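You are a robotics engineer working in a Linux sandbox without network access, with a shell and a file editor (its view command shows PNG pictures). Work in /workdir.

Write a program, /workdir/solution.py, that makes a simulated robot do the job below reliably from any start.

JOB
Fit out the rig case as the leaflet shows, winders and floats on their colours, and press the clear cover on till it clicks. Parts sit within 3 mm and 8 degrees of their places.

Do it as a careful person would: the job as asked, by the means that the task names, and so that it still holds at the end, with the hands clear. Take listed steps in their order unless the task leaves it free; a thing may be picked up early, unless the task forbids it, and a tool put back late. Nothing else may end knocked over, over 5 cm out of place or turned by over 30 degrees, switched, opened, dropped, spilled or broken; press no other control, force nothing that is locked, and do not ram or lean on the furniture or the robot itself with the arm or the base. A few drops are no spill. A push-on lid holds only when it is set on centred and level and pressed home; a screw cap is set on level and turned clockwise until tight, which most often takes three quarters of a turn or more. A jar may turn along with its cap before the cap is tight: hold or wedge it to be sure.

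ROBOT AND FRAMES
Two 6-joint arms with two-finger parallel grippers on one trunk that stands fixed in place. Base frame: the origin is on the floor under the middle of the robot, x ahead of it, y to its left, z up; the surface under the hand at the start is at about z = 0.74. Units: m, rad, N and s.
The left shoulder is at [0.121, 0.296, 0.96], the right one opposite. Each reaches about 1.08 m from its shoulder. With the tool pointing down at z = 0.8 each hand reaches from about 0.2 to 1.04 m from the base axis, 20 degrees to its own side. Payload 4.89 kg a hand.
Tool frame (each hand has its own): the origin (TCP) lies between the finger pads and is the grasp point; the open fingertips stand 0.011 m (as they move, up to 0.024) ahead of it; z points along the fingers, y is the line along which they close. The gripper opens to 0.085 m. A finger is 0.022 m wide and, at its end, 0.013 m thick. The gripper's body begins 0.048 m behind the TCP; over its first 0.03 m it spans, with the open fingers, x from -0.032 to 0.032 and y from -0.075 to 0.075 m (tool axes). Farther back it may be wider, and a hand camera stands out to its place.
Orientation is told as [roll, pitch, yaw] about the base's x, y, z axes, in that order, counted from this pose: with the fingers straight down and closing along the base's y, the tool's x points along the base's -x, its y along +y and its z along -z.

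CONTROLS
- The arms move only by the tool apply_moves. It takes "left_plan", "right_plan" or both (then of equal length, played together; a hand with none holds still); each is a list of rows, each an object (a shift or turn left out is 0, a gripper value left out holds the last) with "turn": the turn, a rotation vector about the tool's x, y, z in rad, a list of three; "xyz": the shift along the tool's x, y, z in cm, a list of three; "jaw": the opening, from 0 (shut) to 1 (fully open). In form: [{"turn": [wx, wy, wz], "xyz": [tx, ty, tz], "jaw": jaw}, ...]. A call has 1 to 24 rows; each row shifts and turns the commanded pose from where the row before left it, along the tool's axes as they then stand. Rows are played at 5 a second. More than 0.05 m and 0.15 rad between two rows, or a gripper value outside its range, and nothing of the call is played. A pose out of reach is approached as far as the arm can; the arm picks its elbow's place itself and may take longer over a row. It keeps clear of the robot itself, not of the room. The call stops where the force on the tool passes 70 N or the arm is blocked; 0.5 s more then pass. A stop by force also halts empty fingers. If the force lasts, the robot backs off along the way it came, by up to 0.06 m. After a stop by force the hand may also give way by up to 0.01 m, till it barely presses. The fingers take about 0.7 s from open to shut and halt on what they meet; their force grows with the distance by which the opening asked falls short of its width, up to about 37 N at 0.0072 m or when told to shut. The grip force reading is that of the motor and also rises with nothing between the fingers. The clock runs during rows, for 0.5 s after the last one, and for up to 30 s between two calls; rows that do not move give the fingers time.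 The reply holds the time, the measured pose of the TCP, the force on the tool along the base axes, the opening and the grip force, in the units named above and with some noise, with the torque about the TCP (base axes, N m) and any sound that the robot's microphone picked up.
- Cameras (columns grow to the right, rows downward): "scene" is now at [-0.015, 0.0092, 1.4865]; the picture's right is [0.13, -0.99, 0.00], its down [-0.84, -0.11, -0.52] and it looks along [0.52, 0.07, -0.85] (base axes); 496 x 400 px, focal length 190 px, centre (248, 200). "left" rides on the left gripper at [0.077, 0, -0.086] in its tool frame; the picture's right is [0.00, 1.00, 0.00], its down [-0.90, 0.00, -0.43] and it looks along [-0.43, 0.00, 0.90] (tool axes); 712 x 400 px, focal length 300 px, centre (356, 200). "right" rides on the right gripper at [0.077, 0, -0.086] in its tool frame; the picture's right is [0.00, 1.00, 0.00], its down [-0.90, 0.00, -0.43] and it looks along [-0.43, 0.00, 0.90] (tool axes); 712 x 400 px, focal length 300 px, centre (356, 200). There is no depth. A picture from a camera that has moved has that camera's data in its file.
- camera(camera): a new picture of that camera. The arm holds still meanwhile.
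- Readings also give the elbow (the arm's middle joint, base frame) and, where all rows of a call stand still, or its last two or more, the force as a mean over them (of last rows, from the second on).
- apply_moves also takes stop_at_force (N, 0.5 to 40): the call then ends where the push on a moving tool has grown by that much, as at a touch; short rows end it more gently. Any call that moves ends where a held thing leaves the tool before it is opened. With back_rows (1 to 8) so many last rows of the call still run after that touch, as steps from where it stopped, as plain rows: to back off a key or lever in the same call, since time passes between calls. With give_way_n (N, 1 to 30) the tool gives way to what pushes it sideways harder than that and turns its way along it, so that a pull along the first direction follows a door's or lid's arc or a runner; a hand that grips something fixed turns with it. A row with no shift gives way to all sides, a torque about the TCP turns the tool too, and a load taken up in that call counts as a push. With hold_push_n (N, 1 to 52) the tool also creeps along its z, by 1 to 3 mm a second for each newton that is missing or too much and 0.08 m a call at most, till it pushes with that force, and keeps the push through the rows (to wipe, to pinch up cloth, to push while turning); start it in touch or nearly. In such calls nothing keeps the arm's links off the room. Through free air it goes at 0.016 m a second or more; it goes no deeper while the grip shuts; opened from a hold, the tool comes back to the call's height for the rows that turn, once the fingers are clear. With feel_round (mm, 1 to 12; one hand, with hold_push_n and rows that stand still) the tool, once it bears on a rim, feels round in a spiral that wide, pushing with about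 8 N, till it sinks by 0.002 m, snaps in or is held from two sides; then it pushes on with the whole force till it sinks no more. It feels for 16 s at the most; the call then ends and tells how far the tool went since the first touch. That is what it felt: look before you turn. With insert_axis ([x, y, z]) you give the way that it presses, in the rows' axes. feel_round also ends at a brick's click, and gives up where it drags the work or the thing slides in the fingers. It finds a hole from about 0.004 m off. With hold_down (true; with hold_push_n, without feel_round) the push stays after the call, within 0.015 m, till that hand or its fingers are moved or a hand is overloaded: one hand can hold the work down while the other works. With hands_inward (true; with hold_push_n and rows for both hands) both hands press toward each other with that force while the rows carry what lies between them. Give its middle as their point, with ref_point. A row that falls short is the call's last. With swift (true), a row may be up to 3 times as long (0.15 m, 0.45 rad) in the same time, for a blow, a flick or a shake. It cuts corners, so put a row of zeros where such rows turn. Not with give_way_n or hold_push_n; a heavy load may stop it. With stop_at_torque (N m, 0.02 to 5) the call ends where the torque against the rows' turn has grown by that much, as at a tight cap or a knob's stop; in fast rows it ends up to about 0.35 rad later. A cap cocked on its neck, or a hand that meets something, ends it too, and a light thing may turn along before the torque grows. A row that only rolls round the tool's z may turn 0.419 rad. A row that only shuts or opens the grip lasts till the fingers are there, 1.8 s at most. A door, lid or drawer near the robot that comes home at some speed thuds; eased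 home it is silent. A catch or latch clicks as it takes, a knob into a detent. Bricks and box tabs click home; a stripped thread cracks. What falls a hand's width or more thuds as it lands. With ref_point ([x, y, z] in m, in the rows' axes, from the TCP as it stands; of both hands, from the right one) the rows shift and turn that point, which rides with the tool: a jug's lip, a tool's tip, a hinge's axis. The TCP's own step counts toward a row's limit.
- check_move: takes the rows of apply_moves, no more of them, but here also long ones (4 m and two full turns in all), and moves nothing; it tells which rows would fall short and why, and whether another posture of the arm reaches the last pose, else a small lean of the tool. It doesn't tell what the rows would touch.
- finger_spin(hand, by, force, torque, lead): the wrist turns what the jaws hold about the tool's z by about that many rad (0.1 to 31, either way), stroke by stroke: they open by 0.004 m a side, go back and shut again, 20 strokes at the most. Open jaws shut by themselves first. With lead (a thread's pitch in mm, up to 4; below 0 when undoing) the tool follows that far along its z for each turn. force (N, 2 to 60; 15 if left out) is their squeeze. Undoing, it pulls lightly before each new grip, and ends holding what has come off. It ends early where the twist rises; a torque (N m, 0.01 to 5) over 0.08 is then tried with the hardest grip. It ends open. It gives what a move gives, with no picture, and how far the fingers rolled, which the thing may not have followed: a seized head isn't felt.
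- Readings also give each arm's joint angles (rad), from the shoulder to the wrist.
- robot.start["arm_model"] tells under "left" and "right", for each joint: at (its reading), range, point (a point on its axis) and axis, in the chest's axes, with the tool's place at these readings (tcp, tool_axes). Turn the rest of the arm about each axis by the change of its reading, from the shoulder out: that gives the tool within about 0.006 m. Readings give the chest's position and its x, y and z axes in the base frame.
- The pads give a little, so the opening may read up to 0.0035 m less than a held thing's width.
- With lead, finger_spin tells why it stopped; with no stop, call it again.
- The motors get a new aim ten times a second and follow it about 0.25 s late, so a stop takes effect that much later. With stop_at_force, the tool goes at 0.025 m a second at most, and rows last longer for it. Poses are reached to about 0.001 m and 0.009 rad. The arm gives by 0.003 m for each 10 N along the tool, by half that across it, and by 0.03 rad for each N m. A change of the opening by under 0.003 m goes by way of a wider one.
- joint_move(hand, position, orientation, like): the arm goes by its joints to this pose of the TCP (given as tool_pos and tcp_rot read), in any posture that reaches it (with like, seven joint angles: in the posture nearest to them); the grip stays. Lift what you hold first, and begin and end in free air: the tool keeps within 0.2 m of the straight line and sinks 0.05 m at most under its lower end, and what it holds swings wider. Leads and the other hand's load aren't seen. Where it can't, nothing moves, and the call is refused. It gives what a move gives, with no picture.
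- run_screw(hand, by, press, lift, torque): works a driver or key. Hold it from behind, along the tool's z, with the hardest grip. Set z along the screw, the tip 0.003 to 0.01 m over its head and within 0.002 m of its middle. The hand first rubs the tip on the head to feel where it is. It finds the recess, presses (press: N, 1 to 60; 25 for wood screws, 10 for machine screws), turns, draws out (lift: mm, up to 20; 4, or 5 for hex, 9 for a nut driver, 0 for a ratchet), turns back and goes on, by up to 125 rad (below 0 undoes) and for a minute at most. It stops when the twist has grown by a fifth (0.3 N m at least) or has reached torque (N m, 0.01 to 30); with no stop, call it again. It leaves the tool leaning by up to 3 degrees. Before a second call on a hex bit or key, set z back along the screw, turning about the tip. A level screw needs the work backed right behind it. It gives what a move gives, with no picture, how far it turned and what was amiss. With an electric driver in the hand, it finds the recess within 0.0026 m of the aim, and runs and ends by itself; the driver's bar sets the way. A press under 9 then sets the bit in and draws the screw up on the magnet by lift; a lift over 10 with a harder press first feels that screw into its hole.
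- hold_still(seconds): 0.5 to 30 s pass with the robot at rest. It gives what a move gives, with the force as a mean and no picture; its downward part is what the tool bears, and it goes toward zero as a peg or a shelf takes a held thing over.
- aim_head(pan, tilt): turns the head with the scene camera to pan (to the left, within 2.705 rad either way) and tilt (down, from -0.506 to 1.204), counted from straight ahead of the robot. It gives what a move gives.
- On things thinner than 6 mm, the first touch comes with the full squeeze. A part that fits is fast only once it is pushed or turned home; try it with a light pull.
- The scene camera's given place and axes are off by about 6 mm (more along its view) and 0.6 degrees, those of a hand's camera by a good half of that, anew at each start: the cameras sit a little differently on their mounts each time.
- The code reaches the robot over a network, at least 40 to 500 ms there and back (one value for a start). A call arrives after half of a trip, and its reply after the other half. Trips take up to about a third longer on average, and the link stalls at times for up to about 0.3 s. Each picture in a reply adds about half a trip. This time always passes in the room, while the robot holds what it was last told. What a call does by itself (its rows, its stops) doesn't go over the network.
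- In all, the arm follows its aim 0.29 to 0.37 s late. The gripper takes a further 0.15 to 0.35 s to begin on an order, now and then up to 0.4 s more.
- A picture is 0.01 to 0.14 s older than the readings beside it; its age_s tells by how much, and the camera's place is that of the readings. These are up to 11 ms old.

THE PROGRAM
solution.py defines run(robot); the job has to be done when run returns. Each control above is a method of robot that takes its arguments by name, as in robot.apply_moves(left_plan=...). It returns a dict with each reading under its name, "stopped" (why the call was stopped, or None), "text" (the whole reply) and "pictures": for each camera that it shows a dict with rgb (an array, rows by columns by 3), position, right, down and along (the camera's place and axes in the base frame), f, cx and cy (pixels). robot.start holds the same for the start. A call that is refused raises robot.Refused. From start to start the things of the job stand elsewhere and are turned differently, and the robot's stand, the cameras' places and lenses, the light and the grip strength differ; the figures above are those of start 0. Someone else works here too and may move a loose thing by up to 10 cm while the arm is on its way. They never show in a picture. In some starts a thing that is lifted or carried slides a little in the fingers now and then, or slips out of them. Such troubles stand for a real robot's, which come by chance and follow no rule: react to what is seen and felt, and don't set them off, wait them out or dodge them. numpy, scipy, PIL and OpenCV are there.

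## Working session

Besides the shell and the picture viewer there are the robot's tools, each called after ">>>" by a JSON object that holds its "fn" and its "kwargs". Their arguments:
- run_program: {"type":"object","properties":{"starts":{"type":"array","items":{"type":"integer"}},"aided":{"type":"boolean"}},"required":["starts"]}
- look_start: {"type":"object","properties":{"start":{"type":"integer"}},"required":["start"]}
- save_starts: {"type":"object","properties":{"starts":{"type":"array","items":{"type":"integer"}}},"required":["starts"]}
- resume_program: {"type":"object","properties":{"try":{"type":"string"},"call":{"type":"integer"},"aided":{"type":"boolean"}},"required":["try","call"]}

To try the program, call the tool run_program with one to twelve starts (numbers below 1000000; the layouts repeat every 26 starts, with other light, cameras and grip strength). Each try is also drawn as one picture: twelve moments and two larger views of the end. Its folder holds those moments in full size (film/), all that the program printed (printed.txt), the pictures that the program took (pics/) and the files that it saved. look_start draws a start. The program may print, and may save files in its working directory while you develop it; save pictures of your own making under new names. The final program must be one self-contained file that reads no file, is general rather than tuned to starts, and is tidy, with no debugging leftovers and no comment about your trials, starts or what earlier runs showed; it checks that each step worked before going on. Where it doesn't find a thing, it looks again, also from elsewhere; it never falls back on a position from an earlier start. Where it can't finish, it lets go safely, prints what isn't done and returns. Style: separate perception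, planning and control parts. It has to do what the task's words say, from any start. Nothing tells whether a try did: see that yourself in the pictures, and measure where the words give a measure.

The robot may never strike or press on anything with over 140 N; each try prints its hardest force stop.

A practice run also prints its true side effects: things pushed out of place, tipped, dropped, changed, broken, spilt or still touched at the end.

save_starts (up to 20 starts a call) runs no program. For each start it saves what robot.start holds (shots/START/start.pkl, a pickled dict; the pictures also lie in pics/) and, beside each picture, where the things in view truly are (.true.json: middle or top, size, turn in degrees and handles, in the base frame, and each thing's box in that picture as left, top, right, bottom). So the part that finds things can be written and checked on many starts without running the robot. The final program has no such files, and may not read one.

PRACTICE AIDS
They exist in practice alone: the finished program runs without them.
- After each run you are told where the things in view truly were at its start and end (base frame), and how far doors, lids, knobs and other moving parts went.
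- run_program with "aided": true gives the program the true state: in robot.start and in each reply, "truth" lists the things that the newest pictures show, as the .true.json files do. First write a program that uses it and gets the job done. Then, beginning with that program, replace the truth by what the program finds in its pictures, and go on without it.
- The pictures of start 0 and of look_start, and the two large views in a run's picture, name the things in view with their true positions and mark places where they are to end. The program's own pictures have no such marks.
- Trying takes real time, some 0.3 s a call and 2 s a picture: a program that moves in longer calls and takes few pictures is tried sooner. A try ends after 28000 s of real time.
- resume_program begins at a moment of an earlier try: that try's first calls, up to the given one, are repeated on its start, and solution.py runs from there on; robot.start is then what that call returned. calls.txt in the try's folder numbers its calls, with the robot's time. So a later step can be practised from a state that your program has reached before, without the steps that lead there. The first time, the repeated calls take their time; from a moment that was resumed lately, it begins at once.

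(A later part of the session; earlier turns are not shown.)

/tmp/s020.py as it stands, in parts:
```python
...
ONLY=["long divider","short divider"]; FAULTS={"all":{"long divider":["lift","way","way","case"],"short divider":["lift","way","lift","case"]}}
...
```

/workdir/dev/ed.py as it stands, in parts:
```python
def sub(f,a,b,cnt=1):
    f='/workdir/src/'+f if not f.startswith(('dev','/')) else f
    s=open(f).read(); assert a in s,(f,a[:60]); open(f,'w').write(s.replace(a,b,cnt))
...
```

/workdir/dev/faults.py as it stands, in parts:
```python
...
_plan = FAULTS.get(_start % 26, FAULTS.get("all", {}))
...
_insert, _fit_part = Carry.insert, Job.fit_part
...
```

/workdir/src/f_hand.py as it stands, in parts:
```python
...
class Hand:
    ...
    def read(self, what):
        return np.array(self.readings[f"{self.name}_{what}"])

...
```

```bash
cd /workdir && cat src/e1_terrain.py src/e2_grasps.py
```

```text
# ---------------------------------------------------------------- planning: free room

HAND_BODY = np.array([((-32, -45, -100), (32, 45, -48)), ((-52, -17, -116), (-30, 17, -79)),
                      ((30, -16, -116), (97, 16, -82)), ((-36, -36, -200), (36, 36, -100))]) * MM
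WRIST_RADIUS = 0.07


def box_surface(low, high, spacing):
    lines = [np.linspace(a, b, int(np.ceil((b - a) / spacing)) + 1) for a, b in zip(low, high)]
    points = np.stack(np.meshgrid(*lines), -1).reshape(-1, 3)
    return points[(np.isclose(points, low) | np.isclose(points, high)).any(1)]


@functools.cache
def hand_surface(opening_mm):
    """Points (tool frame) all over the hand at this opening."""
    fingers = finger_boxes(opening_mm * MM)
    return np.vstack([box_surface(*box, (3 if box[1, 2] > -0.02 else 6) * MM) for box in fingers]
                     + [box_surface(*box, 9 * MM) for box in HAND_BODY])


def hand_corners(opening):
    return np.vstack([box_corners(*box) for box in (*finger_boxes(opening), *HAND_BODY)])


def obstacles(scene, without):
    """Convex bodies round all that is known to stand on the table."""
    bodies = [*map(scene.case.outward, CASE_BODIES), *map(scene.board.outward, BOARD_BODIES), *scene.bodies(without)]
    if "cover" in scene.poses and "cover" not in without:
        bodies.append(scene.poses["cover"].outward(COVER_BLOCK))
    if scene.leaflet is not None:
        for share in np.arange(0, 1, 0.05):
            left, right = (LEAFLET_WIDTH / 2 + (0.01 if share < limit else 0.8) for limit in (0.9, 0.3))
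            corners = box_corners((-left, share * LEAFLET_DEPTH - 0.005, 0),
                                  (right, LEAFLET_DEPTH + 0.1, (share + 0.05) * LEAFLET_HEIGHT))
            bodies.append(scene.leaflet.outward(corners))
    return bodies


class Terrain:
    """How high things stand on the table, in mm on a 1 mm grid, widened by each of the margins."""

    CORNER, CELLS = np.array([-0.1, -0.9]), (1800, 1400)
    MARGINS = (1, 2, 3, 5, 8)

    def __init__(self, bodies):
        heights = np.zeros(self.CELLS, np.uint8)
        for corners in sorted(bodies, key=lambda corners: corners[:, 2].max()):
            hull = cv2.convexHull(np.round((corners[:, :2] - self.CORNER) / MM).astype(np.int32))
            cv2.fillConvexPoly(heights, hull, int(np.clip((corners[:, 2].max() - TABLE) / MM + 0.5, 0, 255)))
        self.heights = heights
        self.widened = [cv2.dilate(heights, cv2.getStructuringElement(cv2.MORPH_ELLIPSE, (2 * margin + 1,) * 2))
                        for margin in self.MARGINS]
        self.coarse = cv2.dilate(heights, np.ones((2 * int(WRIST_RADIUS / MM),) * 2, np.uint8))

    def level(self, heights, points):
        cells = np.round((points[..., :2] - self.CORNER) / MM).astype(int)
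        return TABLE + MM * heights[cells[..., 1].clip(0, self.CELLS[0] - 1), cells[..., 0].clip(0, self.CELLS[1] - 1)]

    def room(self, points):
        """The widest margin (mm) by which the points keep clear, when lowered to their place."""
        points = points[points[:, 2] < self.level(self.widened[-1], points) + 0.8 * MM]
        room = 0
        for margin, heights in zip(self.MARGINS, self.widened):
            if (points[:, 2] < self.level(heights, points) + 0.8 * MM).any():
                break
            room = margin
        return room

    def clears_wrist(self, joints):
        """For rows of joint points: whether forearm and wrist stay over everything."""
        points = np.concatenate([joints[:, 3:], (joints[:, 2:3] + joints[:, 3:4]) / 2], 1)
        return (points[..., 2] - WRIST_RADIUS > self.level(self.coarse, points)).all(1)


# ---------------------------------------------------------------- planning: grips and transfers

PAD = 11 * MM
STEEPEST = np.radians(58)
CHANGE_OF_HANDS = 2.0
MEETING_PLACES = [(x, y, TABLE + 0.16) for x in (0.42, 0.5) for y in (0.0, -0.12, 0.12)]


class Grip:
    """A way to hold a thing: the tool's pose in the thing's frame, and the width between the pads.

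    Made from the middle of the fingertips, the way the fingers point and the line they close on.
    With feel, the fingertips go up to that much deeper, down to what the thing lies on."""

    def __init__(self, tips, along, closing, width, cost=0.0, feel=0.0):
        along = unit(along)
        self.tool = Pose(np.subtract(tips, fingertip_lead(width) * along),
                         np.column_stack([np.cross(closing, along), closing, along]))
        self.width, self.cost, self.feel = width, cost, feel


def slanted_grips(shape):
    """Grips across a round thing that also serve where its axis is level."""
    radius, half = shape.size[0] / 2, shape.size[2] / 2
    for degrees, cost in ((45, 2.0), (38, 2.5), (52, 2.5), (33, 3.0), (57, 3.0),
                          (90, 3.0), (75, 3.5), (105, 3.5), (120, 4.0)):
        sine, cosine = np.sin(np.radians(degrees)), np.cos(np.radians(degrees))
        for low, extra in ((2 * MM, 0.0), (4.5 * MM, 2.0)):
            across = min(radius - low - PAD * abs(cosine), max(PAD * cosine, 6 * MM))
            height = -2 * MM if shape.kind == "float" else low - half + PAD * sine
            if degrees >= 75:
                height = {"float": 4 * MM, "sinker": -5 * MM}.get(shape.kind, 0.0) - 6 * MM * cosine
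            for side in (1, -1):
                yield Grip([across, 0, height], [sine, 0, -cosine], [0, side, 0], 2 * radius, cost + extra)


def top_grips(name):
    """Grips from above on a standing thing; on a round one they may lean a little."""
    shape = SHAPES[name]
    top, width = shape.size[2] / 2, 15.7 * MM if name == "cover" else shape.size[1]
    heights = {"divider": [top - 18 * MM, top - 12 * MM], "cover": [top - 14 * MM], "tub": [4 * MM, 7 * MM],
               "sinker": [top - 23 * MM, top - 20 * MM], "float": [-3 * MM, 0]}[shape.kind]
    shifts = {"long divider": (0, 20, -20, 40, -40, 70, -70), "short divider": (0, 10, -10, 18, -18)}.get(name, (0,))
    leans = (0, 0.15, -0.15) if name == "cover" else (0, 0.2, -0.2, 0.4, -0.4)
    for (rank, height), shift, lean in itertools.product(enumerate(heights), shifts, leans):
        yield Grip([(shift + 8 * lean) * MM, 0, height + 2 * MM * abs(lean)], [np.sin(lean), 0, -np.cos(lean)],
                   [0, 1, 0], width, 1.5 * rank + abs(shift) / 15 + 2 * abs(lean))


def edge_grips(shape, pose):
    """Grips from above on the edges of a divider that lies at this pose."""
    length, thickness, height = shape.size / MM
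    sections = [(block(0, thickness, -height / 2, height / 2, shift), pose.R[:, 0], abs(shift) / 50)
                for shift in (0, 12, -12, 24, -24, 50, -50, 75, -75, 100, -100) if abs(shift) < length / 2]
    if shape.size[0] < FULL_OPENING:
        sections += [(block(length, thickness, shift - 8, shift + 8), pose.axis, abs(shift) / 10) for shift in (0, 12, -12)]
    for (corners, edge, cost), side, lean, clear in itertools.product(sections, (1, -1), (0, 0.35, -0.35, 0.7, -0.7), (1.2, 2.7)):
        points, edge = pose.outward(corners), unit(edge * [1, 1, 0])
        closing, along = side * np.cross(UP, edge), np.sin(lean) * edge - np.cos(lean) * UP
        tips = np.array([*points.mean(0)[:2], points[:, 2].min() + clear * MM])
        tips += PAD * np.sign(lean) * (np.cos(lean) * edge + np.sin(lean) * UP)
        yield Grip(pose.inward(tips), along @ pose.R, closing @ pose.R, np.ptp(points @ closing),
                   cost + clear + 10 * abs(lean), feel=6 * MM)


@functools.cache
def grips_of(name):
    shape = SHAPES[name]
    grips = list(slanted_grips(shape)) if shape.round else []
    if shape.kind == "winder":
        grips += [Grip([-height * MM, 0, 0], [1, 0, 0], UP, shape.size[2], cost)
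                  for height, cost in ((5, 0), (10, 1.5), (14, 3))]
    else:
        grips += top_grips(name)
    return sorted(grips, key=lambda grip: grip.cost)


def likenesses(shape):
    """The turns that leave a thing looking the same."""
    count = 24 if shape.round else 2
    turns = list(yawed(np.arange(count) * 2 * np.pi / count))
    if shape.kind in ("winder", "divider"):
        turns += [axes @ turn([np.pi, 0, 0]) for axes in turns]
    return [Pose(R=axes) for axes in turns]


def plumbed(shape, pose):
    """The same pose of a round thing, with its x pointing as far down as it can."""
    if not shape.round or abs(pose.axis[2]) > 0.995:
        return pose
    across = unit(np.cross(UP, pose.axis))
    return Pose(pose.p, np.column_stack([np.cross(across, pose.axis), across, pose.axis]))


def hands_clear(tool, width, other, other_width):
    """Whether two hands at these poses, opened round things of these widths, stay clear of each other."""
    points = other.inward(tool.outward(hand_surface(round(width / MM) + 18)))[:, None]
    boxes = np.vstack([finger_boxes(other_width + 18 * MM), HAND_BODY])
    return not ((points > boxes[:, 0] - 3 * MM) & (points < boxes[:, 1] + 3 * MM)).all(2).any()


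def meeting_axes(giving, taking, side):
    """How to turn a thing so that two tools' axes, given in its frame, lean alike, the second from this side."""
    down, across = unit(giving + taking), unit(giving - taking)
    return np.column_stack([-UP, [0, side, 0], [side, 0, 0]]) @ np.array([down, across, np.cross(down, across)])


class Stance:
    """Where the tool stands to take or leave a thing, and how far the fingers open there."""

    def __init__(self, thing, tool, opening, joints, cost):
        self.thing, self.tool, self.opening, self.joints, self.cost = thing, tool, opening, joints, cost


class Transfer:
    """One hand's way of taking a thing and leaving it elsewhere, or else back at home.

    Where it is left to the other hand, that hand's transfer follows."""

    def __init__(self, hand, grip, take, leave, home=None, follows=None):
        self.hand, self.grip, self.take, self.leave = hand, grip, take, leave
        self.home, self.follows = home or take, follows
        self.cost = grip.cost + take.cost + leave.cost + 0.1 * abs(take.joints[5] - leave.joints[5])


class Planner:
    """Plans how the hands can move one thing among all the others."""

    TAKE_GAPS, LEAVE_GAPS = (9, 6, 4, 2.5), (4, 2.5, 1.5)

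    def __init__(self, arms, scene, name, without=()):
        self.arms, self.scene, self.name, self.shape = arms, scene, name, SHAPES[name]
        self.terrain = Terrain(obstacles(scene, [name, *without]))
        self.refused = []

    def doubt(self, hand, tool):
        """The cost of being like poses that the robot has found out of reach."""
        alike = [other for name, other in self.refused if name == hand
                 and np.linalg.norm(other.p - tool.p) < 0.02 and angle_between(other.axis, tool.axis) < 0.15]
        return sum(np.inf if angle_between(other.R[:, 0], tool.R[:, 0]) < 0.4 else 2.0 for other in alike)

    def stances(self, hand, grip, poses, gaps):
        """The free and reachable stances for this grip with the thing like any of these poses, best first."""
        things = [plumbed(self.shape, pose) @ likeness for pose in poses for likeness in likenesses(self.shape)]
        return self.stances_at(hand, grip, things, gaps)

    def stances_at(self, hand, grip, things, gaps):
        arm, terrain, width = self.arms[hand], self.terrain, round(grip.width / MM)
        pairs = [(thing, thing @ grip.tool) for thing in things]
        pairs = [(thing, tool) for thing, tool in pairs if -tool.axis[2] > np.cos(STEEPEST)
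                 and abs(tool.R[2, 1]) < 0.8 and terrain.room(tool.outward(hand_surface(width)))]
        if not pairs:
            return []
        joints, room = arm.inverse([tool for _, tool in pairs] + [tool.shifted(0.09 * UP) for _, tool in pairs])
        joints, slack = joints[:len(pairs)], np.minimum(*np.split(room, 2))
        found = []
        for (thing, tool), q, free, clear in zip(pairs, joints, slack, terrain.clears_wrist(arm.forward(joints)[2])):
            if free < 0.04 or not clear:
                continue
            rooms = [(terrain.room(tool.outward(hand_surface(round(width + 2 * gap)))), gap) for gap in gaps]
            cost, gap = min((4 / margin + 6 / gap if margin else np.inf, gap) for margin, gap in rooms)
            cost += 3 * angle_between(tool.axis, -UP) + 10 * max(0, 0.3 - free) + 0.15 * abs(q[5]) + self.doubt(hand, tool)
            if np.isfinite(cost):
                found.append(Stance(thing, tool, min(grip.width + 2 * gap * MM, FULL_OPENING), q, cost))
        return sorted(found, key=lambda stance: stance.cost)

    def transfer(self, start, goals):
        """The best way to bring the thing from one pose to any of the goals, or None."""
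        best, least = None, np.inf
        for grip in grips_of(self.name):
            for rank, hand in enumerate(self.arms):
                if grip.cost + CHANGE_OF_HANDS * rank + 3.5 > least:
                    break
                takes = self.stances(hand, grip, [start], self.TAKE_GAPS)
                leaves = self.stances(hand, grip, goals, self.LEAVE_GAPS) if takes else []
                for take, leave in itertools.product(takes[:8], leaves[:8]):
                    transfer = Transfer(hand, grip, take, leave)
                    if transfer.cost + CHANGE_OF_HANDS * rank < least:
                        best, least = transfer, transfer.cost + CHANGE_OF_HANDS * rank
        return best

    def grips_at(self, pose):
        lies = self.shape.kind == "divider" and abs(pose.R[2, 1]) > 0.7
        return grips_of(self.name) + (list(edge_grips(self.shape, pose)) if lies else [])

    def handover(self, start, seat):
        """A way for one hand to take a divider and pass it to the other, which brings it to the seat; or None."""
        def options(pose, gaps):
            return [(grip.cost + stance.cost, hand, grip, stance) for hand in self.arms for grip in self.grips_at(pose)
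                    for stance in self.stances(hand, grip, [pose], gaps)[:1]]

        pairs = itertools.product(options(start, self.TAKE_GAPS), options(seat, self.LEAVE_GAPS))
        for (_, giver, first, take), (_, taker, second, leave) in sorted(pairs, key=lambda pair: pair[0][0] + pair[1][0]):
            for likeness in likenesses(self.shape) if giver != taker else []:
                taking = likeness @ second.tool
                if not (0.7 < angle_between(first.tool.axis, taking.axis) < 1.7
                        and hands_clear(first.tool, first.width, taking, second.width)):
                    continue
                axes = meeting_axes(first.tool.axis, taking.axis, np.sign(self.arms[taker].foot[1]))
                meetings = [Pose(place, axes) for place in MEETING_PLACES
                            if self.terrain.room(Pose(place, axes).outward(self.shape.points))]
                for give in self.stances_at(giver, first, meetings, (6,)):
                    for receive in self.stances_at(taker, second, [give.thing @ likeness], (9,)):
                        homes = self.stances(taker, second, [self.scene.board @ Pose(HOLDERS[self.name])], self.LEAVE_GAPS)
                        return Transfer(giver, first, take, give,
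                                        follows=Transfer(taker, second, receive, leave, (homes + [leave])[0]))
        return None

    def free_spots(self, near):
        """Points on the flat of the board or table with room all round, the handiest first."""
        scene = self.scene
        known = [scene.board.outward(BOARD.points), scene.case.outward(CASE_BLOCK)] + scene.bodies()
        if scene.leaflet is not None:
            known.append(scene.leaflet.outward(block(LEAFLET_WIDTH / MM, 0, 0, 0)))
        hull = cv2.convexHull(np.vstack(known)[:, :2].astype(np.float32))
        grid = floor_grid(hull.min((0, 1)), hull.max((0, 1)), 0, 0.01).reshape(-1, 3)
        grid = grid[[cv2.pointPolygonTest(hull, (float(x), float(y)), True) > 0.03 for x, y, _ in grid]]
        grid = grid[[not scene.in_case(point) for point in grid]]
        grid[:, 2] = self.terrain.level(self.terrain.heights, grid)
        radii = np.arange(3, 60, 3) * MM
        rings = self.terrain.level(self.terrain.heights, grid[:, None, None] + np.multiply.outer(radii, circle(72)))
        steps = rings - grid[:, None, None, 2]
        blocked = (steps > MM).any(2) | ((steps < -MM).any(2) & (radii < self.shape.size[0] / 2 + 8 * MM))
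        room = np.where(blocked.any(1), radii[blocked.argmax(1)], radii[-1])
        cost = np.linalg.norm((grid - near)[:, :2], axis=1) - 8 * room
        usable = (grid[:, 2] < BOARD_TOP + MM) & (room > self.shape.size[0] / 2 + 10 * MM)
        spots = []
        for spot in grid[usable][np.argsort(cost[usable])]:
            if all(np.linalg.norm(spot - other) > 0.05 for other in spots):
                spots.append(spot)
        return spots

    def standing_at(self, spot):
        axes = upright(self.shape)
        yaws = np.arange(8) * np.pi / 8 if self.shape.kind == "winder" else [0.0]
        return [Pose(spot + self.shape.depth(axes) * UP, yawed(yaw) @ axes) for yaw in yaws]

    def lying_at(self, spot):
        """Poses on this spot in which the thing lies so that it can be stood up there."""
        attitudes = [np.eye(3)] if self.shape.kind == "winder" else lying(6, 2 * np.pi)
        poses = [Pose(spot + self.shape.depth(axes) * UP, axes) for axes in attitudes]
        return [pose for pose in poses if self.transfer(pose, self.standing_at(spot))]

    def can_take(self, start):
        return any(self.stances(hand, grip, [start], self.TAKE_GAPS) for grip in self.grips_at(start) for hand in self.arms)

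    def stopover(self, start, seat, shunned=None):
        """A way to stand the thing, or else to lay it, on a free spot on the way to its seat; or None."""
        if not self.can_take(start):
            return None
        spots = [spot for spot in self.free_spots((start.p + seat.p) / 2)[:12]
                 if (shunned is None or np.linalg.norm(spot - shunned) > 0.1)
                 and self.transfer(self.standing_at(spot)[0], [seat])]
        for poses_at in (self.standing_at, self.lying_at):
            ways = filter(None, (self.transfer(start, poses_at(spot)) for spot in spots))
            found = [(way.cost + 0.5 * rank, way) for rank, way in enumerate(itertools.islice(ways, 3))]
            if found:
                return min(found, key=lambda pair: pair[0])[1]
        return None
```

```bash
cd /workdir && cat dev/faults.py dev/wrap.py dev/lg.sh; cat src/c4_scene.py
```

```text
import os, re
_start = int(re.findall(r"start(\d+)", os.getcwd())[-1])
_rng = np.random.default_rng(_start)
_plan = FAULTS.get(_start % 26, FAULTS.get("all", {}))
_todo = {k: list(v) for k, v in _plan.items()}
_insert, _fit_part = Carry.insert, Job.fit_part
def _drop(self):
    kind = (_todo.get(self.name) or [None]).pop(0)
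    if kind is None: return _insert(self)
    hand, scene = self.hand, self.scene
    seat = self.transfer.leave.tool; take = self.transfer.home.tool
    if kind == "lift": goal = take.shifted([*_rng.uniform(-0.006, 0.006, 2), 0])
    elif kind == "way": goal = Pose(take.p + _rng.uniform(0.15, 0.6) * (seat.p - take.p), (take if _rng.random() < 0.5 else seat).R)
    elif kind == "case": goal = Pose(seat.p + _rng.uniform(0.0, 0.06) * unit(take.p - seat.p), seat.R)
    elif kind == "over": goal = seat
    hand.travel(goal.nudged(np.r_[0, 0, 0, _rng.uniform(-0.04, 0.04, 3)]))
    print(f"  [{_T['n']}] DROP", kind, self.name)
    hand.set_opening(min(hand.opening + 0.012, 0.085)); hand.play([{"jaw": 0}, {}])
    raise Setback("dropped for practice")
Carry.insert = _drop
def _only(self, name):
    if ONLY is None or name in ONLY: _fit_part(self, name)
Job.fit_part = _only


import pickle, traceback, time
np.set_printoptions(precision=2, suppress=True, linewidth=200)
_log = []; _truth = {}; _T = {"n": 0}
_names = {"spare hook tub": "tub", "clear cover": "cover"}
def note(what, name, score, pose):
    t = _truth.get(name)
    if pose is None: print(f"  [{_T['n']}]", what, name, "none"); return
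    o = f"  [{_T['n']}] {what} {name} {score:.2f} at {(pose.p*1000).round(1)} tilt {np.degrees(np.arccos(np.clip(pose.axis[2],-1,1))):.1f} yaw {np.degrees(pose.yaw):.1f}"
    if t: o += f" | err {((pose.p-t['centre'])*1000).round(1)} true tilt {t['tilt']} yaw {t['yaw']}"
    print(o)
class _Rec:
    def __init__(s, r): s.r = r; s.start = r.start; s.Refused = r.Refused; s.keep("start", {}, r.start)
    def keep(s, m, k, rep):
        d = dict(rep)
        if d.get("pictures"): d["pictures"] = {c: {**p, "rgb": cv2.imencode(".png", np.asarray(p["rgb"]))[1]} for c, p in d["pictures"].items()}
        for t in d.get("truth") or []: _truth[_names.get(t["name"], t["name"].replace("rig ", ""))] = t
        _log.append((m, k, d)); _T["n"] = len(_log) - 1
        if m == "apply_moves" and (rep["stopped"] and "stop_at_force" not in k): print(f"  [{_T['n']}] STOP", rep["stopped"])
        if m == "apply_moves":
            for key in rep:
                if "sound" in key or "hear" in key: print(f"  [{_T['n']}] SOUND", rep[key])
    def __getattr__(s, m):
        def f(**k):
            rep = getattr(s.r, m)(**k); s.keep(m, k, rep); return rep
        return f
_run = run
def run(robot):
    import builtins
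    out = open("log.txt", "w"); real = builtins.print
    def both(*a, **k):
        real(*a, file=out, flush=True)
        if not str(a[0]).startswith((" ", "ca")): real(*a)
    globals()["print"] = both
    try: _run(_Rec(robot))
    except Exception: both("CRASH " + traceback.format_exc()[-1500:])
    finally:
        pickle.dump(_log, open("log.pk", "wb")); both(" cpu", round(time.process_time()))
#!/bin/bash
# lg.sh run pattern
grep -v "^left_\|^right_\|^head\|^stopped" runs/$1*/log.txt | grep -E "$2" | sed -E 's/ at \[[^]]*\]//; s/ +/ /g; s/true tilt/tt/; s/time: .*//' | cut -c1-${3:-150}


# ---------------------------------------------------------------- perception: the scene

WORK_AREA = np.array([[0.14, -0.6], [0.95, 0.6]])
FOUND = {"winder": 0.55, "tub": 0.53, "float": 0.41, "sinker": 0.43, "divider": 0.4, "cover": 0.35}


SEEN = {"winder": 0.4, "tub": 0.35, "float": 0.3, "sinker": 0.2, "divider": 0.3, "cover": 0.4}
GOOD = {"winder": 0.7, "tub": 0.65, "float": 0.6, "sinker": 0.55}


def attitudes(shape, tilts, spacing):
    """Axes of a round thing, tilted by each of these degrees and to all sides, about this far (rad) apart."""
    found = []
    for tilt in np.radians([tilt for tilt in tilts if tilt <= 90 or shape.kind != "winder"]):
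        span = np.pi if shape.kind == "winder" and tilt > 1.5 else 2 * np.pi
        found += lying(max(1, round(span * np.sin(tilt) / spacing)), span, tilt)
    return found


def lying(count, span, tilt=np.pi / 2):
    return [yawed(yaw) @ turn([0, tilt, 0]) for yaw in np.arange(count) * span / count]


def find_board(views):
    """The board that has the long divider in its holder."""
    sights = [(view, view.clear) for view in views]
    fits = []
    for rough in spot_oblongs(views, ("wood",), *WORK_AREA, BOARD_TOP, BOARD.size[:2], 0.03, 0.005):
        _, pose = fit_shape(sights, BOARD, Pose([*rough.p[:2], TABLE], rough.R), RESTING, (12,) + FAR)
        for board in (pose, pose @ Pose(R=yawed(np.pi))):
            held = [sweep(sights, SHAPES[name], [board @ Pose(place)], shift_grid(0.01))[0][0]
                    for name, place in HOLDERS.items()]
            fits.append((np.mean(held), board))
    score, board = best_of(fits)
    return board if score > 0.2 else None


def find_leaflet(views, board):
    """The middle of the foot of the leaflet that leans behind the board, x running along it."""
    step = 4 * MM
    cells = floor_grid((-0.3, 0.14), (0.65, 0.55), 0, step)
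    grid = board.outward(cells)
    white = sum(view.at(view.paint("white") * view.clear, grid) for view in views)
    table = sum(view.at(view.paint("table") * view.clear, grid) for view in views)
    paper = cv2.morphologyEx((white > table + 0.3).astype(np.float32), cv2.MORPH_CLOSE, np.ones((5, 5)))
    bare = (table > white + 0.3).astype(np.float32)
    half = int(LEAFLET_WIDTH / 2 / step) + 12
    own = floor_grid([-half] * 2, [half + 1] * 2, 0, 1) * step
    fits = []
    for yaw in np.radians(np.arange(-20, 21, 1)):
        x, y, _ = np.moveaxis(own @ yawed(yaw), -1, 0)
        sheet = (np.abs(x) < LEAFLET_WIDTH / 2) & (y > 0) & (y < 0.03)
        border = (np.abs(x) < LEAFLET_WIDTH / 2 + 0.03) & (np.abs(y) < 0.03) & ~sheet
        template = (sheet / sheet.sum() - border / border.sum()).astype(np.float32)
        scores = cv2.filter2D(paper - bare, -1, template, borderType=cv2.BORDER_CONSTANT)
        _, score, _, (column, row) = cv2.minMaxLoc(scores)
        fits.append((score, board @ Pose(cells[row, column], yawed(yaw))))
    score, leaflet = best_of(fits)
    return leaflet if score > 0.5 else None


class Scene:
    """What is known of the table: the case, the board, the leaflet and the loose things."""

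    def __init__(self):
        self.case = self.board = self.leaflet = None
        self.poses, self.seats, self.seated, self.felt = {}, {}, set(), set()

    def move_case(self, case):
        """Give the case a new pose, and with it the things that sit in it."""
        self.case = case
        self.poses.update({name: case @ self.seats[name] for name in self.seated})

    def relabel(self, name, other, pose):
        """What was taken for one thing is the other; so the first may be where the other was thought to be."""
        self.poses.pop(name, None)
        if other in self.poses and np.linalg.norm(self.poses[other].p - pose.p) > 0.015:
            self.poses[name] = self.poses[other]
        self.poses[other] = pose

    def bodies(self, without=()):
        """The convex pieces of the known things."""
        return [pose.outward(points) for name, pose in self.poses.items() if name not in without
                for points, _ in SHAPES[name].pieces]

    def sights(self, views, point, without=()):
        """The nearest views that show this point, each with a mask of what doesn't hide it."""
        showing = [view for view in views if view.at(view.clear, point + 0.015 * circle(8)).mean() > 0.3]
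        bodies = [body for body in self.bodies(without) if np.linalg.norm(body.mean(0) - point) < 0.15]
        sights = []
        for view in sorted(showing, key=lambda view: np.linalg.norm(view.pose.p - point))[:4]:
            eye = view.pose.p
            nearer = [body for body in bodies
                      if np.linalg.norm(body - eye, axis=1).min() < np.linalg.norm(point - eye)]
            sights.append((view, view.clear * (1 - view.covered(nearer, 1))))
        return sights

    def off_board(self, points):
        """How far points lie outside of the board's edge, seen from above."""
        return (np.abs(self.board.inward(points))[..., :2] - BOARD.size[:2] / 2).max(-1)

    def supports(self, point):
        """Heights of the surfaces that a thing near this point may rest on."""
        beyond = self.off_board(point)
        return ([TABLE] * bool(beyond > -0.015 and not self.in_case(point, -0.015))
                + [TABLE + CASE_FLOOR * MM] * self.in_case(point, 0.015) + [BOARD_TOP] * bool(beyond < 0.015))

    def plausible(self, shape, pose):
        """Whether a thing at this pose neither sinks into the table or board nor floats over them."""
        points = pose.outward(shape.points)
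        beyond = self.off_board(points)
        if (points[:, 2] < np.where(beyond < -3 * MM, BOARD_TOP, TABLE) - 4 * MM).any():
            return False
        if self.off_board(pose.p) < 2 * MM or self.in_case(pose.p, 0.012):
            return True
        return points[:, 2].min() < TABLE + 5 * MM

    def taken(self, point, without=()):
        """Whether this point lies within a known thing or the leaflet."""
        if self.leaflet is not None:
            x, y, _ = self.leaflet.inward(point)
            if abs(x) < LEAFLET_WIDTH / 2 + 0.01 and y > 0:
                return True
        return any((np.abs(pose.inward(point)) < SHAPES[name].size / 2 + MM).all()
                   for name, pose in self.poses.items() if name not in without)

    def on_table(self, views, point):
        """Whether the point is in the case or has table or board round it."""
        ring = np.array([*point[:2], TABLE]) + 0.035 * circle(24)
        return self.in_case(point) or presence(views, ("table", "wood"), ring).mean() > 0.25

    def in_case(self, point, margin=0.0):
        return bool((np.abs(self.case.inward(point)[:2]) < np.array(RIM[:2]) * MM + margin).all())

    def fit_round(self, name, sights, point, closely=False):
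        """The best fit of a round part near this point: standing, lying or leaning."""
        shape = SHAPES[name]

        def swept(attitudes, heights, shifts):
            guesses = [Pose([*point[:2], height + shape.depth(axes)], axes) for axes in attitudes for height in heights]
            return [fit for fit in ranked(sweep(sights, shape, guesses, shifts)) if self.plausible(shape, fit[1])]

        def best_fit(starts, stiffness, reaches):
            fits = [fit_shape(sights, shape, pose, stiffness, reaches) for _, pose in starts]
            return best_of(rate(sights, shape, fit) for fit in fits if self.plausible(shape, fit[1]))

        starts = swept(attitudes(shape, (0, 90), 0.4), self.supports(point), shift_grid(0.028 if closely else 0.018))[:4]
        if best_of(starts)[0] < 0.12:
            return 0.0, None
        if closely:
            point = starts[0][1].p
            starts = swept(attitudes(shape, (0, 90), 0.13), self.supports(point), shift_grid(0.012))[:4]
        resting = best_fit(starts, RESTING, NEAR)
        if resting[0] < GOOD[shape.kind] and (closely or shape.kind in ("winder", "tub")):
            tilts = range(15, 180, 15) if closely else (25, 55)
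            lifts = np.arange(0, 0.05 if self.in_case(point, 0.012) else 0.02, 0.002)
            starts += swept(attitudes(shape, tilts, 0.27 if closely else 0.6), self.supports(point)[:1],
                            shift_grid(0.015, lifts))[:5]
        free = best_fit(starts, LOOSE, FAR[2:] + (1.2,))
        doubt = {"winder": 0.0, "tub": 0.02}.get(shape.kind, 0.05)
        return free if free[0] > resting[0] + doubt else resting

    def search_round(self, views, name, low, high, without):
        """Fits of a round part within the bounds."""
        shape = SHAPES[name]
        radius = {"winder": 0.016, "tub": 0.018, "float": 0.011, "sinker": 0.008}[shape.kind]
        height = TABLE + {"tub": 0.038, "float": 0.034}.get(shape.kind, 0.022)
        points = [point for point in patches(views, ("dull",) if shape.kind == "sinker" else shape.pieces[0][1][:1], low, high, height, radius, 40)
                  if not self.in_case(point, -0.003) and not self.taken(point, without) and self.on_table(views, point)]
        sighted = [(self.sights(views, point, without), point) for point in points[:9 if radius < 0.015 else 3]]
        return [self.fit_round(name, sights, point) for sights, point in sighted if sights]

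    def search_case(self, views, name):
        """Fits of a round part that has fallen into the case."""
        points = self.case.outward(floor_grid((-0.096, -0.048), (0.1, 0.05), 0.022, 0.048).reshape(-1, 3))
        sighted = [(self.sights(views, point, [name]), point) for point in points]
        fits = [self.fit_round(name, sights, point, closely=True) for sights, point in sighted if sights]
        return [(score, pose, name) for score, pose in fits if pose is not None and not self.taken(pose.p, [name])]

    def search_upright(self, views, name, low, high):
        """Fits of a divider or the cover within the bounds."""
        shape = SHAPES[name]
        corners, paints = shape.pieces[0]
        fits = []
        for height in ([TABLE, TABLE + 0.02] if shape.kind == "cover" else [BOARD_TOP]):
            top = height + shape.size[2]
            for rough in spot_oblongs(views, paints[:1], low, high, top, np.ptp(corners, axis=0)[:2], 0.012, 0.002):
                guess = rough.shifted(-shape.size[2] / 2 * UP)
                score, pose = self.refit(name, views, guess, LENGTHWISE, LOOSE)
                fits += [self.refit(name, views, guess), (score - 0.08, pose)]
        return fits

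    def search_fallen(self, views, name, low, high):
        """Fits of a divider that lies or leans within the bounds."""
        shape, fits = SHAPES[name], []
        angles = np.arange(-2, 3) * 0.011 / shape.reach
        for rough in spot_oblongs(views, ("white",), low, high, TABLE + 0.02, (shape.size[0], 0.03), 0.012, 0.003):
            sights = self.sights(views, rough.p, [name])
            if not sights or self.taken(rough.p, [name]):
                continue

            def fitted(attitudes, heights, lifts, stiffness, count):
                guesses = [Pose([*rough.p[:2], height + shape.depth(axes)], axes) for axes in attitudes for height in heights]
                starts = [fit for fit in ranked(sweep(sights, shape, guesses, shift_grid(0.02, lifts)))
                          if self.plausible(shape, fit[1])]
                return best_of(fit_shape(sights, shape, pose, stiffness, LENGTHWISE) for _, pose in starts[:count])

            rolled = lambda yaw, pitch, roll: yawed(rough.yaw + yaw) @ turn([0, pitch, 0]) @ turn([roll, 0, 0])
            flat = fitted([rolled(yaw, 0, np.pi / 2) for yaw in angles], (TABLE, BOARD_TOP), (0.0,), RESTING, 3)
            leaning = itertools.starmap(rolled, itertools.product(angles[1:-1], angles, np.arange(12) * np.pi / 12))
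            score, pose = fitted(leaning, (TABLE,), np.arange(0, 0.04, 0.003), LOOSE, 5)
            fits += [flat, (score - 0.06, pose)]
        return fits

    def search(self, views, names, low, high):
        """Fits (score, pose, name) of these things within the bounds."""
        def fits_of(name):
            if SHAPES[name].round:
                return self.search_round(views, name, low, high, names)
            fits = self.search_upright(views, name, low, high)
            return fits if name == "cover" else fits + self.search_fallen(views, name, low, high)

        return [(score, pose, name) for name in names if views for score, pose in fits_of(name) if pose is not None]

    def sights_of(self, name, views, pose):
        return self.sights(views, pose.outward(SHAPES[name].pieces[0][0].mean(0)), [name])

    def refit(self, name, views, guess, reaches=FAR[1:], stiffness=None, floor=0.0):
        """The fit of a thing near its guessed pose."""
        shape, sights = SHAPES[name], self.sights_of(name, views, guess)
        if stiffness is None:
            stiffness = {"winder": LOOSE, "tub": LOOSE, "divider": LEVEL}.get(shape.kind, RESTING)
        fit = fit_shape(sights, shape, guess, stiffness, reaches, floor=floor)
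        return rate(sights, shape, fit) if shape.round and sights else fit

    def fit_closely(self, name, views, guess):
        """The best fit of a thing that close views show near this pose."""
        sights = self.sights_of(name, views, guess)
        if not sights:
            return 0.0, None
        fits = [self.refit(name, views, guess)]
        if SHAPES[name].round:
            fits.append(self.fit_round(name, sights, guess.p, closely=True))
        elif name == "cover" or fits[0][0] < 0.75 or abs(guess.axis[2]) < 0.99:
            fits += [fit[:2] for fit in self.search(views, [name], *around(guess.p, 0.03))]
        return best_of(fit for fit in fits if fit[1] is not None and not self.taken(fit[1].p, [name]))

    def seat(self, name):
        return self.case @ self.seats[name]

    def at_seat(self, name, pose):
        """Whether a thing at this pose sits in its place."""
        seat, shape = self.seat(name), SHAPES[name]
        offset, lean = pose.p - seat.p, angle_between(pose.axis, seat.axis)
        if shape.kind in ("winder", "divider"):
            lean = min(lean, np.pi - lean)
        return bool(np.hypot(*offset[:2]) < 2.8 * MM and abs(offset[2]) < 3.5 * MM and lean < np.radians(8))

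    def shows_seated(self, name, views):
        """Whether the views show the thing in its place."""
        score, pose = self.refit(name, views, self.seat(name), NEAR, RESTING, floor=TABLE + RIM[2] * MM)
        note("seated?", name, score, pose)  #DBG
        return score > SEEN[SHAPES[name].kind] and self.at_seat(name, pose)

    def refresh(self, views, point, without):
        """Refine the poses of the loose things near a point."""
        for name, guess in self.poses.items():
            if name != without and name not in self.seated and np.linalg.norm(guess.p - point) < 0.1:
                score, pose = self.refit(name, views, guess)
                if score > 0.6:
                    self.poses[name] = pose

    def track_board(self, views):
        """Update the pose of the board, which is loose, and of the things on it."""
        bodies = self.bodies() + [self.case.outward(CASE_BLOCK)]
        sights = [(view, view.clear * (1 - view.covered(bodies, 2))) for view in views]
        score, board = fit_shape(sights, BOARD, self.board, RESTING, (14,) + FAR)
        if score > 0.6 and np.abs(board.outward(BOARD.points) - self.board.outward(BOARD.points)).max() > 3 * MM:
            print("   board moved", (board.p - self.board.p) * 1000)  #DBG
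            motion = board @ self.board.inverse()
            self.poses.update({name: motion @ pose for name, pose in self.poses.items() if self.off_board(pose.p) < 0})
            self.board = board

    def assign(self, names, fits):
        """Give each of these things its best fit that no better one claims; the rest are unknown."""
        for name in names:
            self.poses.pop(name, None)
        for score, pose, name in ranked(fits):
            if name not in self.poses and score > FOUND[SHAPES[name].kind] and not self.taken(pose.p):
                self.poses[name] = pose
```

```bash
cd /workdir && python3 - <<'E'
exec(open('dev/ed.py').read())
sub('dev/faults.py','    if ONLY is None or name in ONLY: _fit_part(self, name)','    only = _plan.get("only", ONLY)\n    if only is None or name in only: _fit_part(self, name)')
E
cat src/b2_shapes.py src/b3_places.py; cat dev/ed.py
```

```text
def lathe(profile):
    """Points on the rings of a profile of (radius, height) in mm."""
    return np.vstack([radius * circle(40) + [0, 0, height] for radius, height in profile]) * MM


def block(length, width, low, high, x=0.0, y=0.0):
    return box_corners((x - length / 2, y - width / 2, low), (x + length / 2, y + width / 2, high)) * MM


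class Shape:
    """A thing's form round its middle: convex pieces, each with the paints that it shows.

    Round things have their axis along z, long ones their length along x."""

    def __init__(self, kind, size, pieces):
        self.kind, self.pieces = kind, pieces
        self.size = np.array(size) * MM
        self.points = np.vstack([points for points, _ in pieces])
        self.reach = np.linalg.norm(self.points, axis=1).max()
        self.round = kind in ("winder", "tub", "sinker", "float")

    def depth(self, axes):
        """How far it reaches below its middle when turned like this."""
        return -(self.points @ axes[2]).min()


def winder(colour):
    profile = [(25.2, -8), (26, -7.2), (26, 7.2), (25.2, 8)]
    return Shape("winder", (52, 52, 16), [(lathe(profile), (colour, "line"))])


def sinker(diameter):
    radius, half = diameter / 2, 11 + diameter / 2
    profile = [(radius - 1, -half), (radius, 1 - half), (radius, half - 14), (2.5, half - 5)]
    return Shape("sinker", (diameter, diameter, 2 * half), [(lathe(profile), ("lead",))])


def bobber(colour):
    body = [(3, -13), (9, -7.5), (12.4, 1), (12.4, 9), (9, 17.5), (3, 22)]
    return Shape("float", (25, 25, 54), [(lathe(body), (colour,)),
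                                         (lathe([(2.5, -27), (2.5, -13)]), ("black",)),
                                         (lathe([(1.5, 22), (1.5, 27)]), ("black",))])


def cover():
    bar = np.vstack([block(88.5, 12, 30.5, 40.5), block(85.5, 15, 30.5, 40.5), block(85.5, 12, 29, 42)])
    posts = [block(10, 13, 16, 29, x) for x in (-38.5, 38.5)]
    return Shape("cover", (247, 151, 84), [(piece, ("black",)) for piece in (bar, *posts)])


def divider(length):
    return Shape("divider", (length, 4, 42), [(block(length, 4, -21, 21), ("white", "pale"))])


SHAPES = {
    "long divider": divider(231),
    "short divider": divider(65),
    **{f"{colour} winder": winder(colour) for colour in ("red", "orange", "yellow", "green", "blue")},
    "tub": Shape("tub", (42, 42, 34), [(lathe([(21, 10), (21, 17)]), ("blue",)),
                                       (lathe([(20, -17), (20, 10)]), ("white", "pale"))]),
    "small sinker": sinker(14),
    "medium sinker": sinker(18),
    "large sinker": sinker(22),
    "orange float": bobber("orange"),
    "white float": bobber("white"),
    "cover": cover(),
}
BOARD = Shape("board", (340, 280, 9), [(block(340, 280, 0, 9), ("wood",))])
BOARD_TOP = TABLE + 9 * MM
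HOLDERS = {"long divider": (0.0, 0.02, 0.03), "short divider": (-0.07, -0.105, 0.03)}
LEAFLET_WIDTH, LEAFLET_DEPTH, LEAFLET_HEIGHT = 0.42, 0.19, 0.265

BOARD_BODIES = ([BOARD.points] + [block(10, 14, 0, 26, x, -105) for x in (-97, -43)]
                + [block(25, 50, 0, 27, x, 95) for x in (-110, -55, 0, 55, 110)]
                + [block(17, 17, 0, 27, x, -38) for x in (-64, 128)]
                + [block(side, side, 0, 19, x, -38) for x, side in ((-128, 26), (0, 22), (64, 30))]
                + [block(10, 14, 0, 26, x, 20) for x in (-98, 98)])
CASE_FLOOR = 5
CASE_BLOCK = block(247, 151, 0, 23)
CASE_BODIES = ([block(247, 151, 0, CASE_FLOOR)]
               + [block(6.5, 151, 0, 23, x=x) for x in (-120.2, 120.2)]
               + [block(247, 6.5, 0, 23, y=y) for y in (-72.2, 72.2)]
               + [block(8, 11, 0, 23, x=x) for x in (-113, 113)]
               + [block(11, 8, 0, 23, 18, y) for y in (-65, -7)]
               + [block(*size, x, y) for x, y in POCKETS for size in ((23, 40, 0, 23), (17, 54, 0, 17))]
               + [lathe([(radius, 0), (radius, top)]) + [x * MM, y * MM, 0] for x, y, top, radius in RINGS])
COVER_BLOCK = block(247, 151, -42, 20)
COVER_LEDGE = 12
WINDER_COLOURS = ("red", "orange", "yellow", "green", "blue")
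FLOAT_COLOURS = ("orange", "white")
SINKERS = ("small sinker", "medium sinker", "large sinker")

# How far each kind goes down into its holder, and how far short of the bottom the fingers must leave it.
SEAT_DEPTH = {"divider": 17.7 * MM, "winder": 17.4 * MM, "tub": 12.5 * MM, "sinker": 16.5 * MM,
              "float": 14.5 * MM, "cover": 10.7 * MM}
SHORT_FALL = {"small sinker": 7.5 * MM, "medium sinker": 3.5 * MM}


def upright(shape):
    """The axes of a thing that stands as it does in the case."""
    return turn([0, np.pi / 2, 0]) if shape.kind == "winder" else np.eye(3)


def bulk(name):
    """Points round all of a thing, also where it is clear."""
    return np.vstack([COVER_BLOCK, SHAPES[name].points]) if name == "cover" else SHAPES[name].points


def seats(pocket_colours, post_colours):
    """Each thing's place in the case, given the colours of the pockets and posts in their order."""
    spots = {"long divider": (0, 0), "short divider": (18, -35.5), "tub": TUB_RING[:2], "cover": (0, 0),
             **dict(zip(SINKERS, CUPS[:, :2])),
             **{f"{colour} winder": spot for colour, spot in zip(pocket_colours, POCKETS)},
             **{f"{colour} float": spot for colour, spot in zip(post_colours, POSTS[:, :2])}}
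    places = {}
    for name, spot in spots.items():
        shape = SHAPES[name]
        axes = yawed(np.pi / 2) if name == "short divider" else upright(shape)
        height = shape.size[2] / 2 + COVER_LEDGE * MM if name == "cover" else shape.depth(axes) + CASE_FLOOR * MM
        places[name] = Pose([*np.multiply(spot, MM), height], axes)
    return places
def sub(f,a,b,cnt=1):
    f='/workdir/src/'+f if not f.startswith(('dev','/')) else f
    s=open(f).read(); assert a in s,(f,a[:60]); open(f,'w').write(s.replace(a,b,cnt))
def between(f,a,b,new):
    f='/workdir/src/'+f
    s=open(f).read(); i=s.index(a); j=s.index(b,i) if b else len(s); open(f,'w').write(s[:i]+new+s[j:])
```

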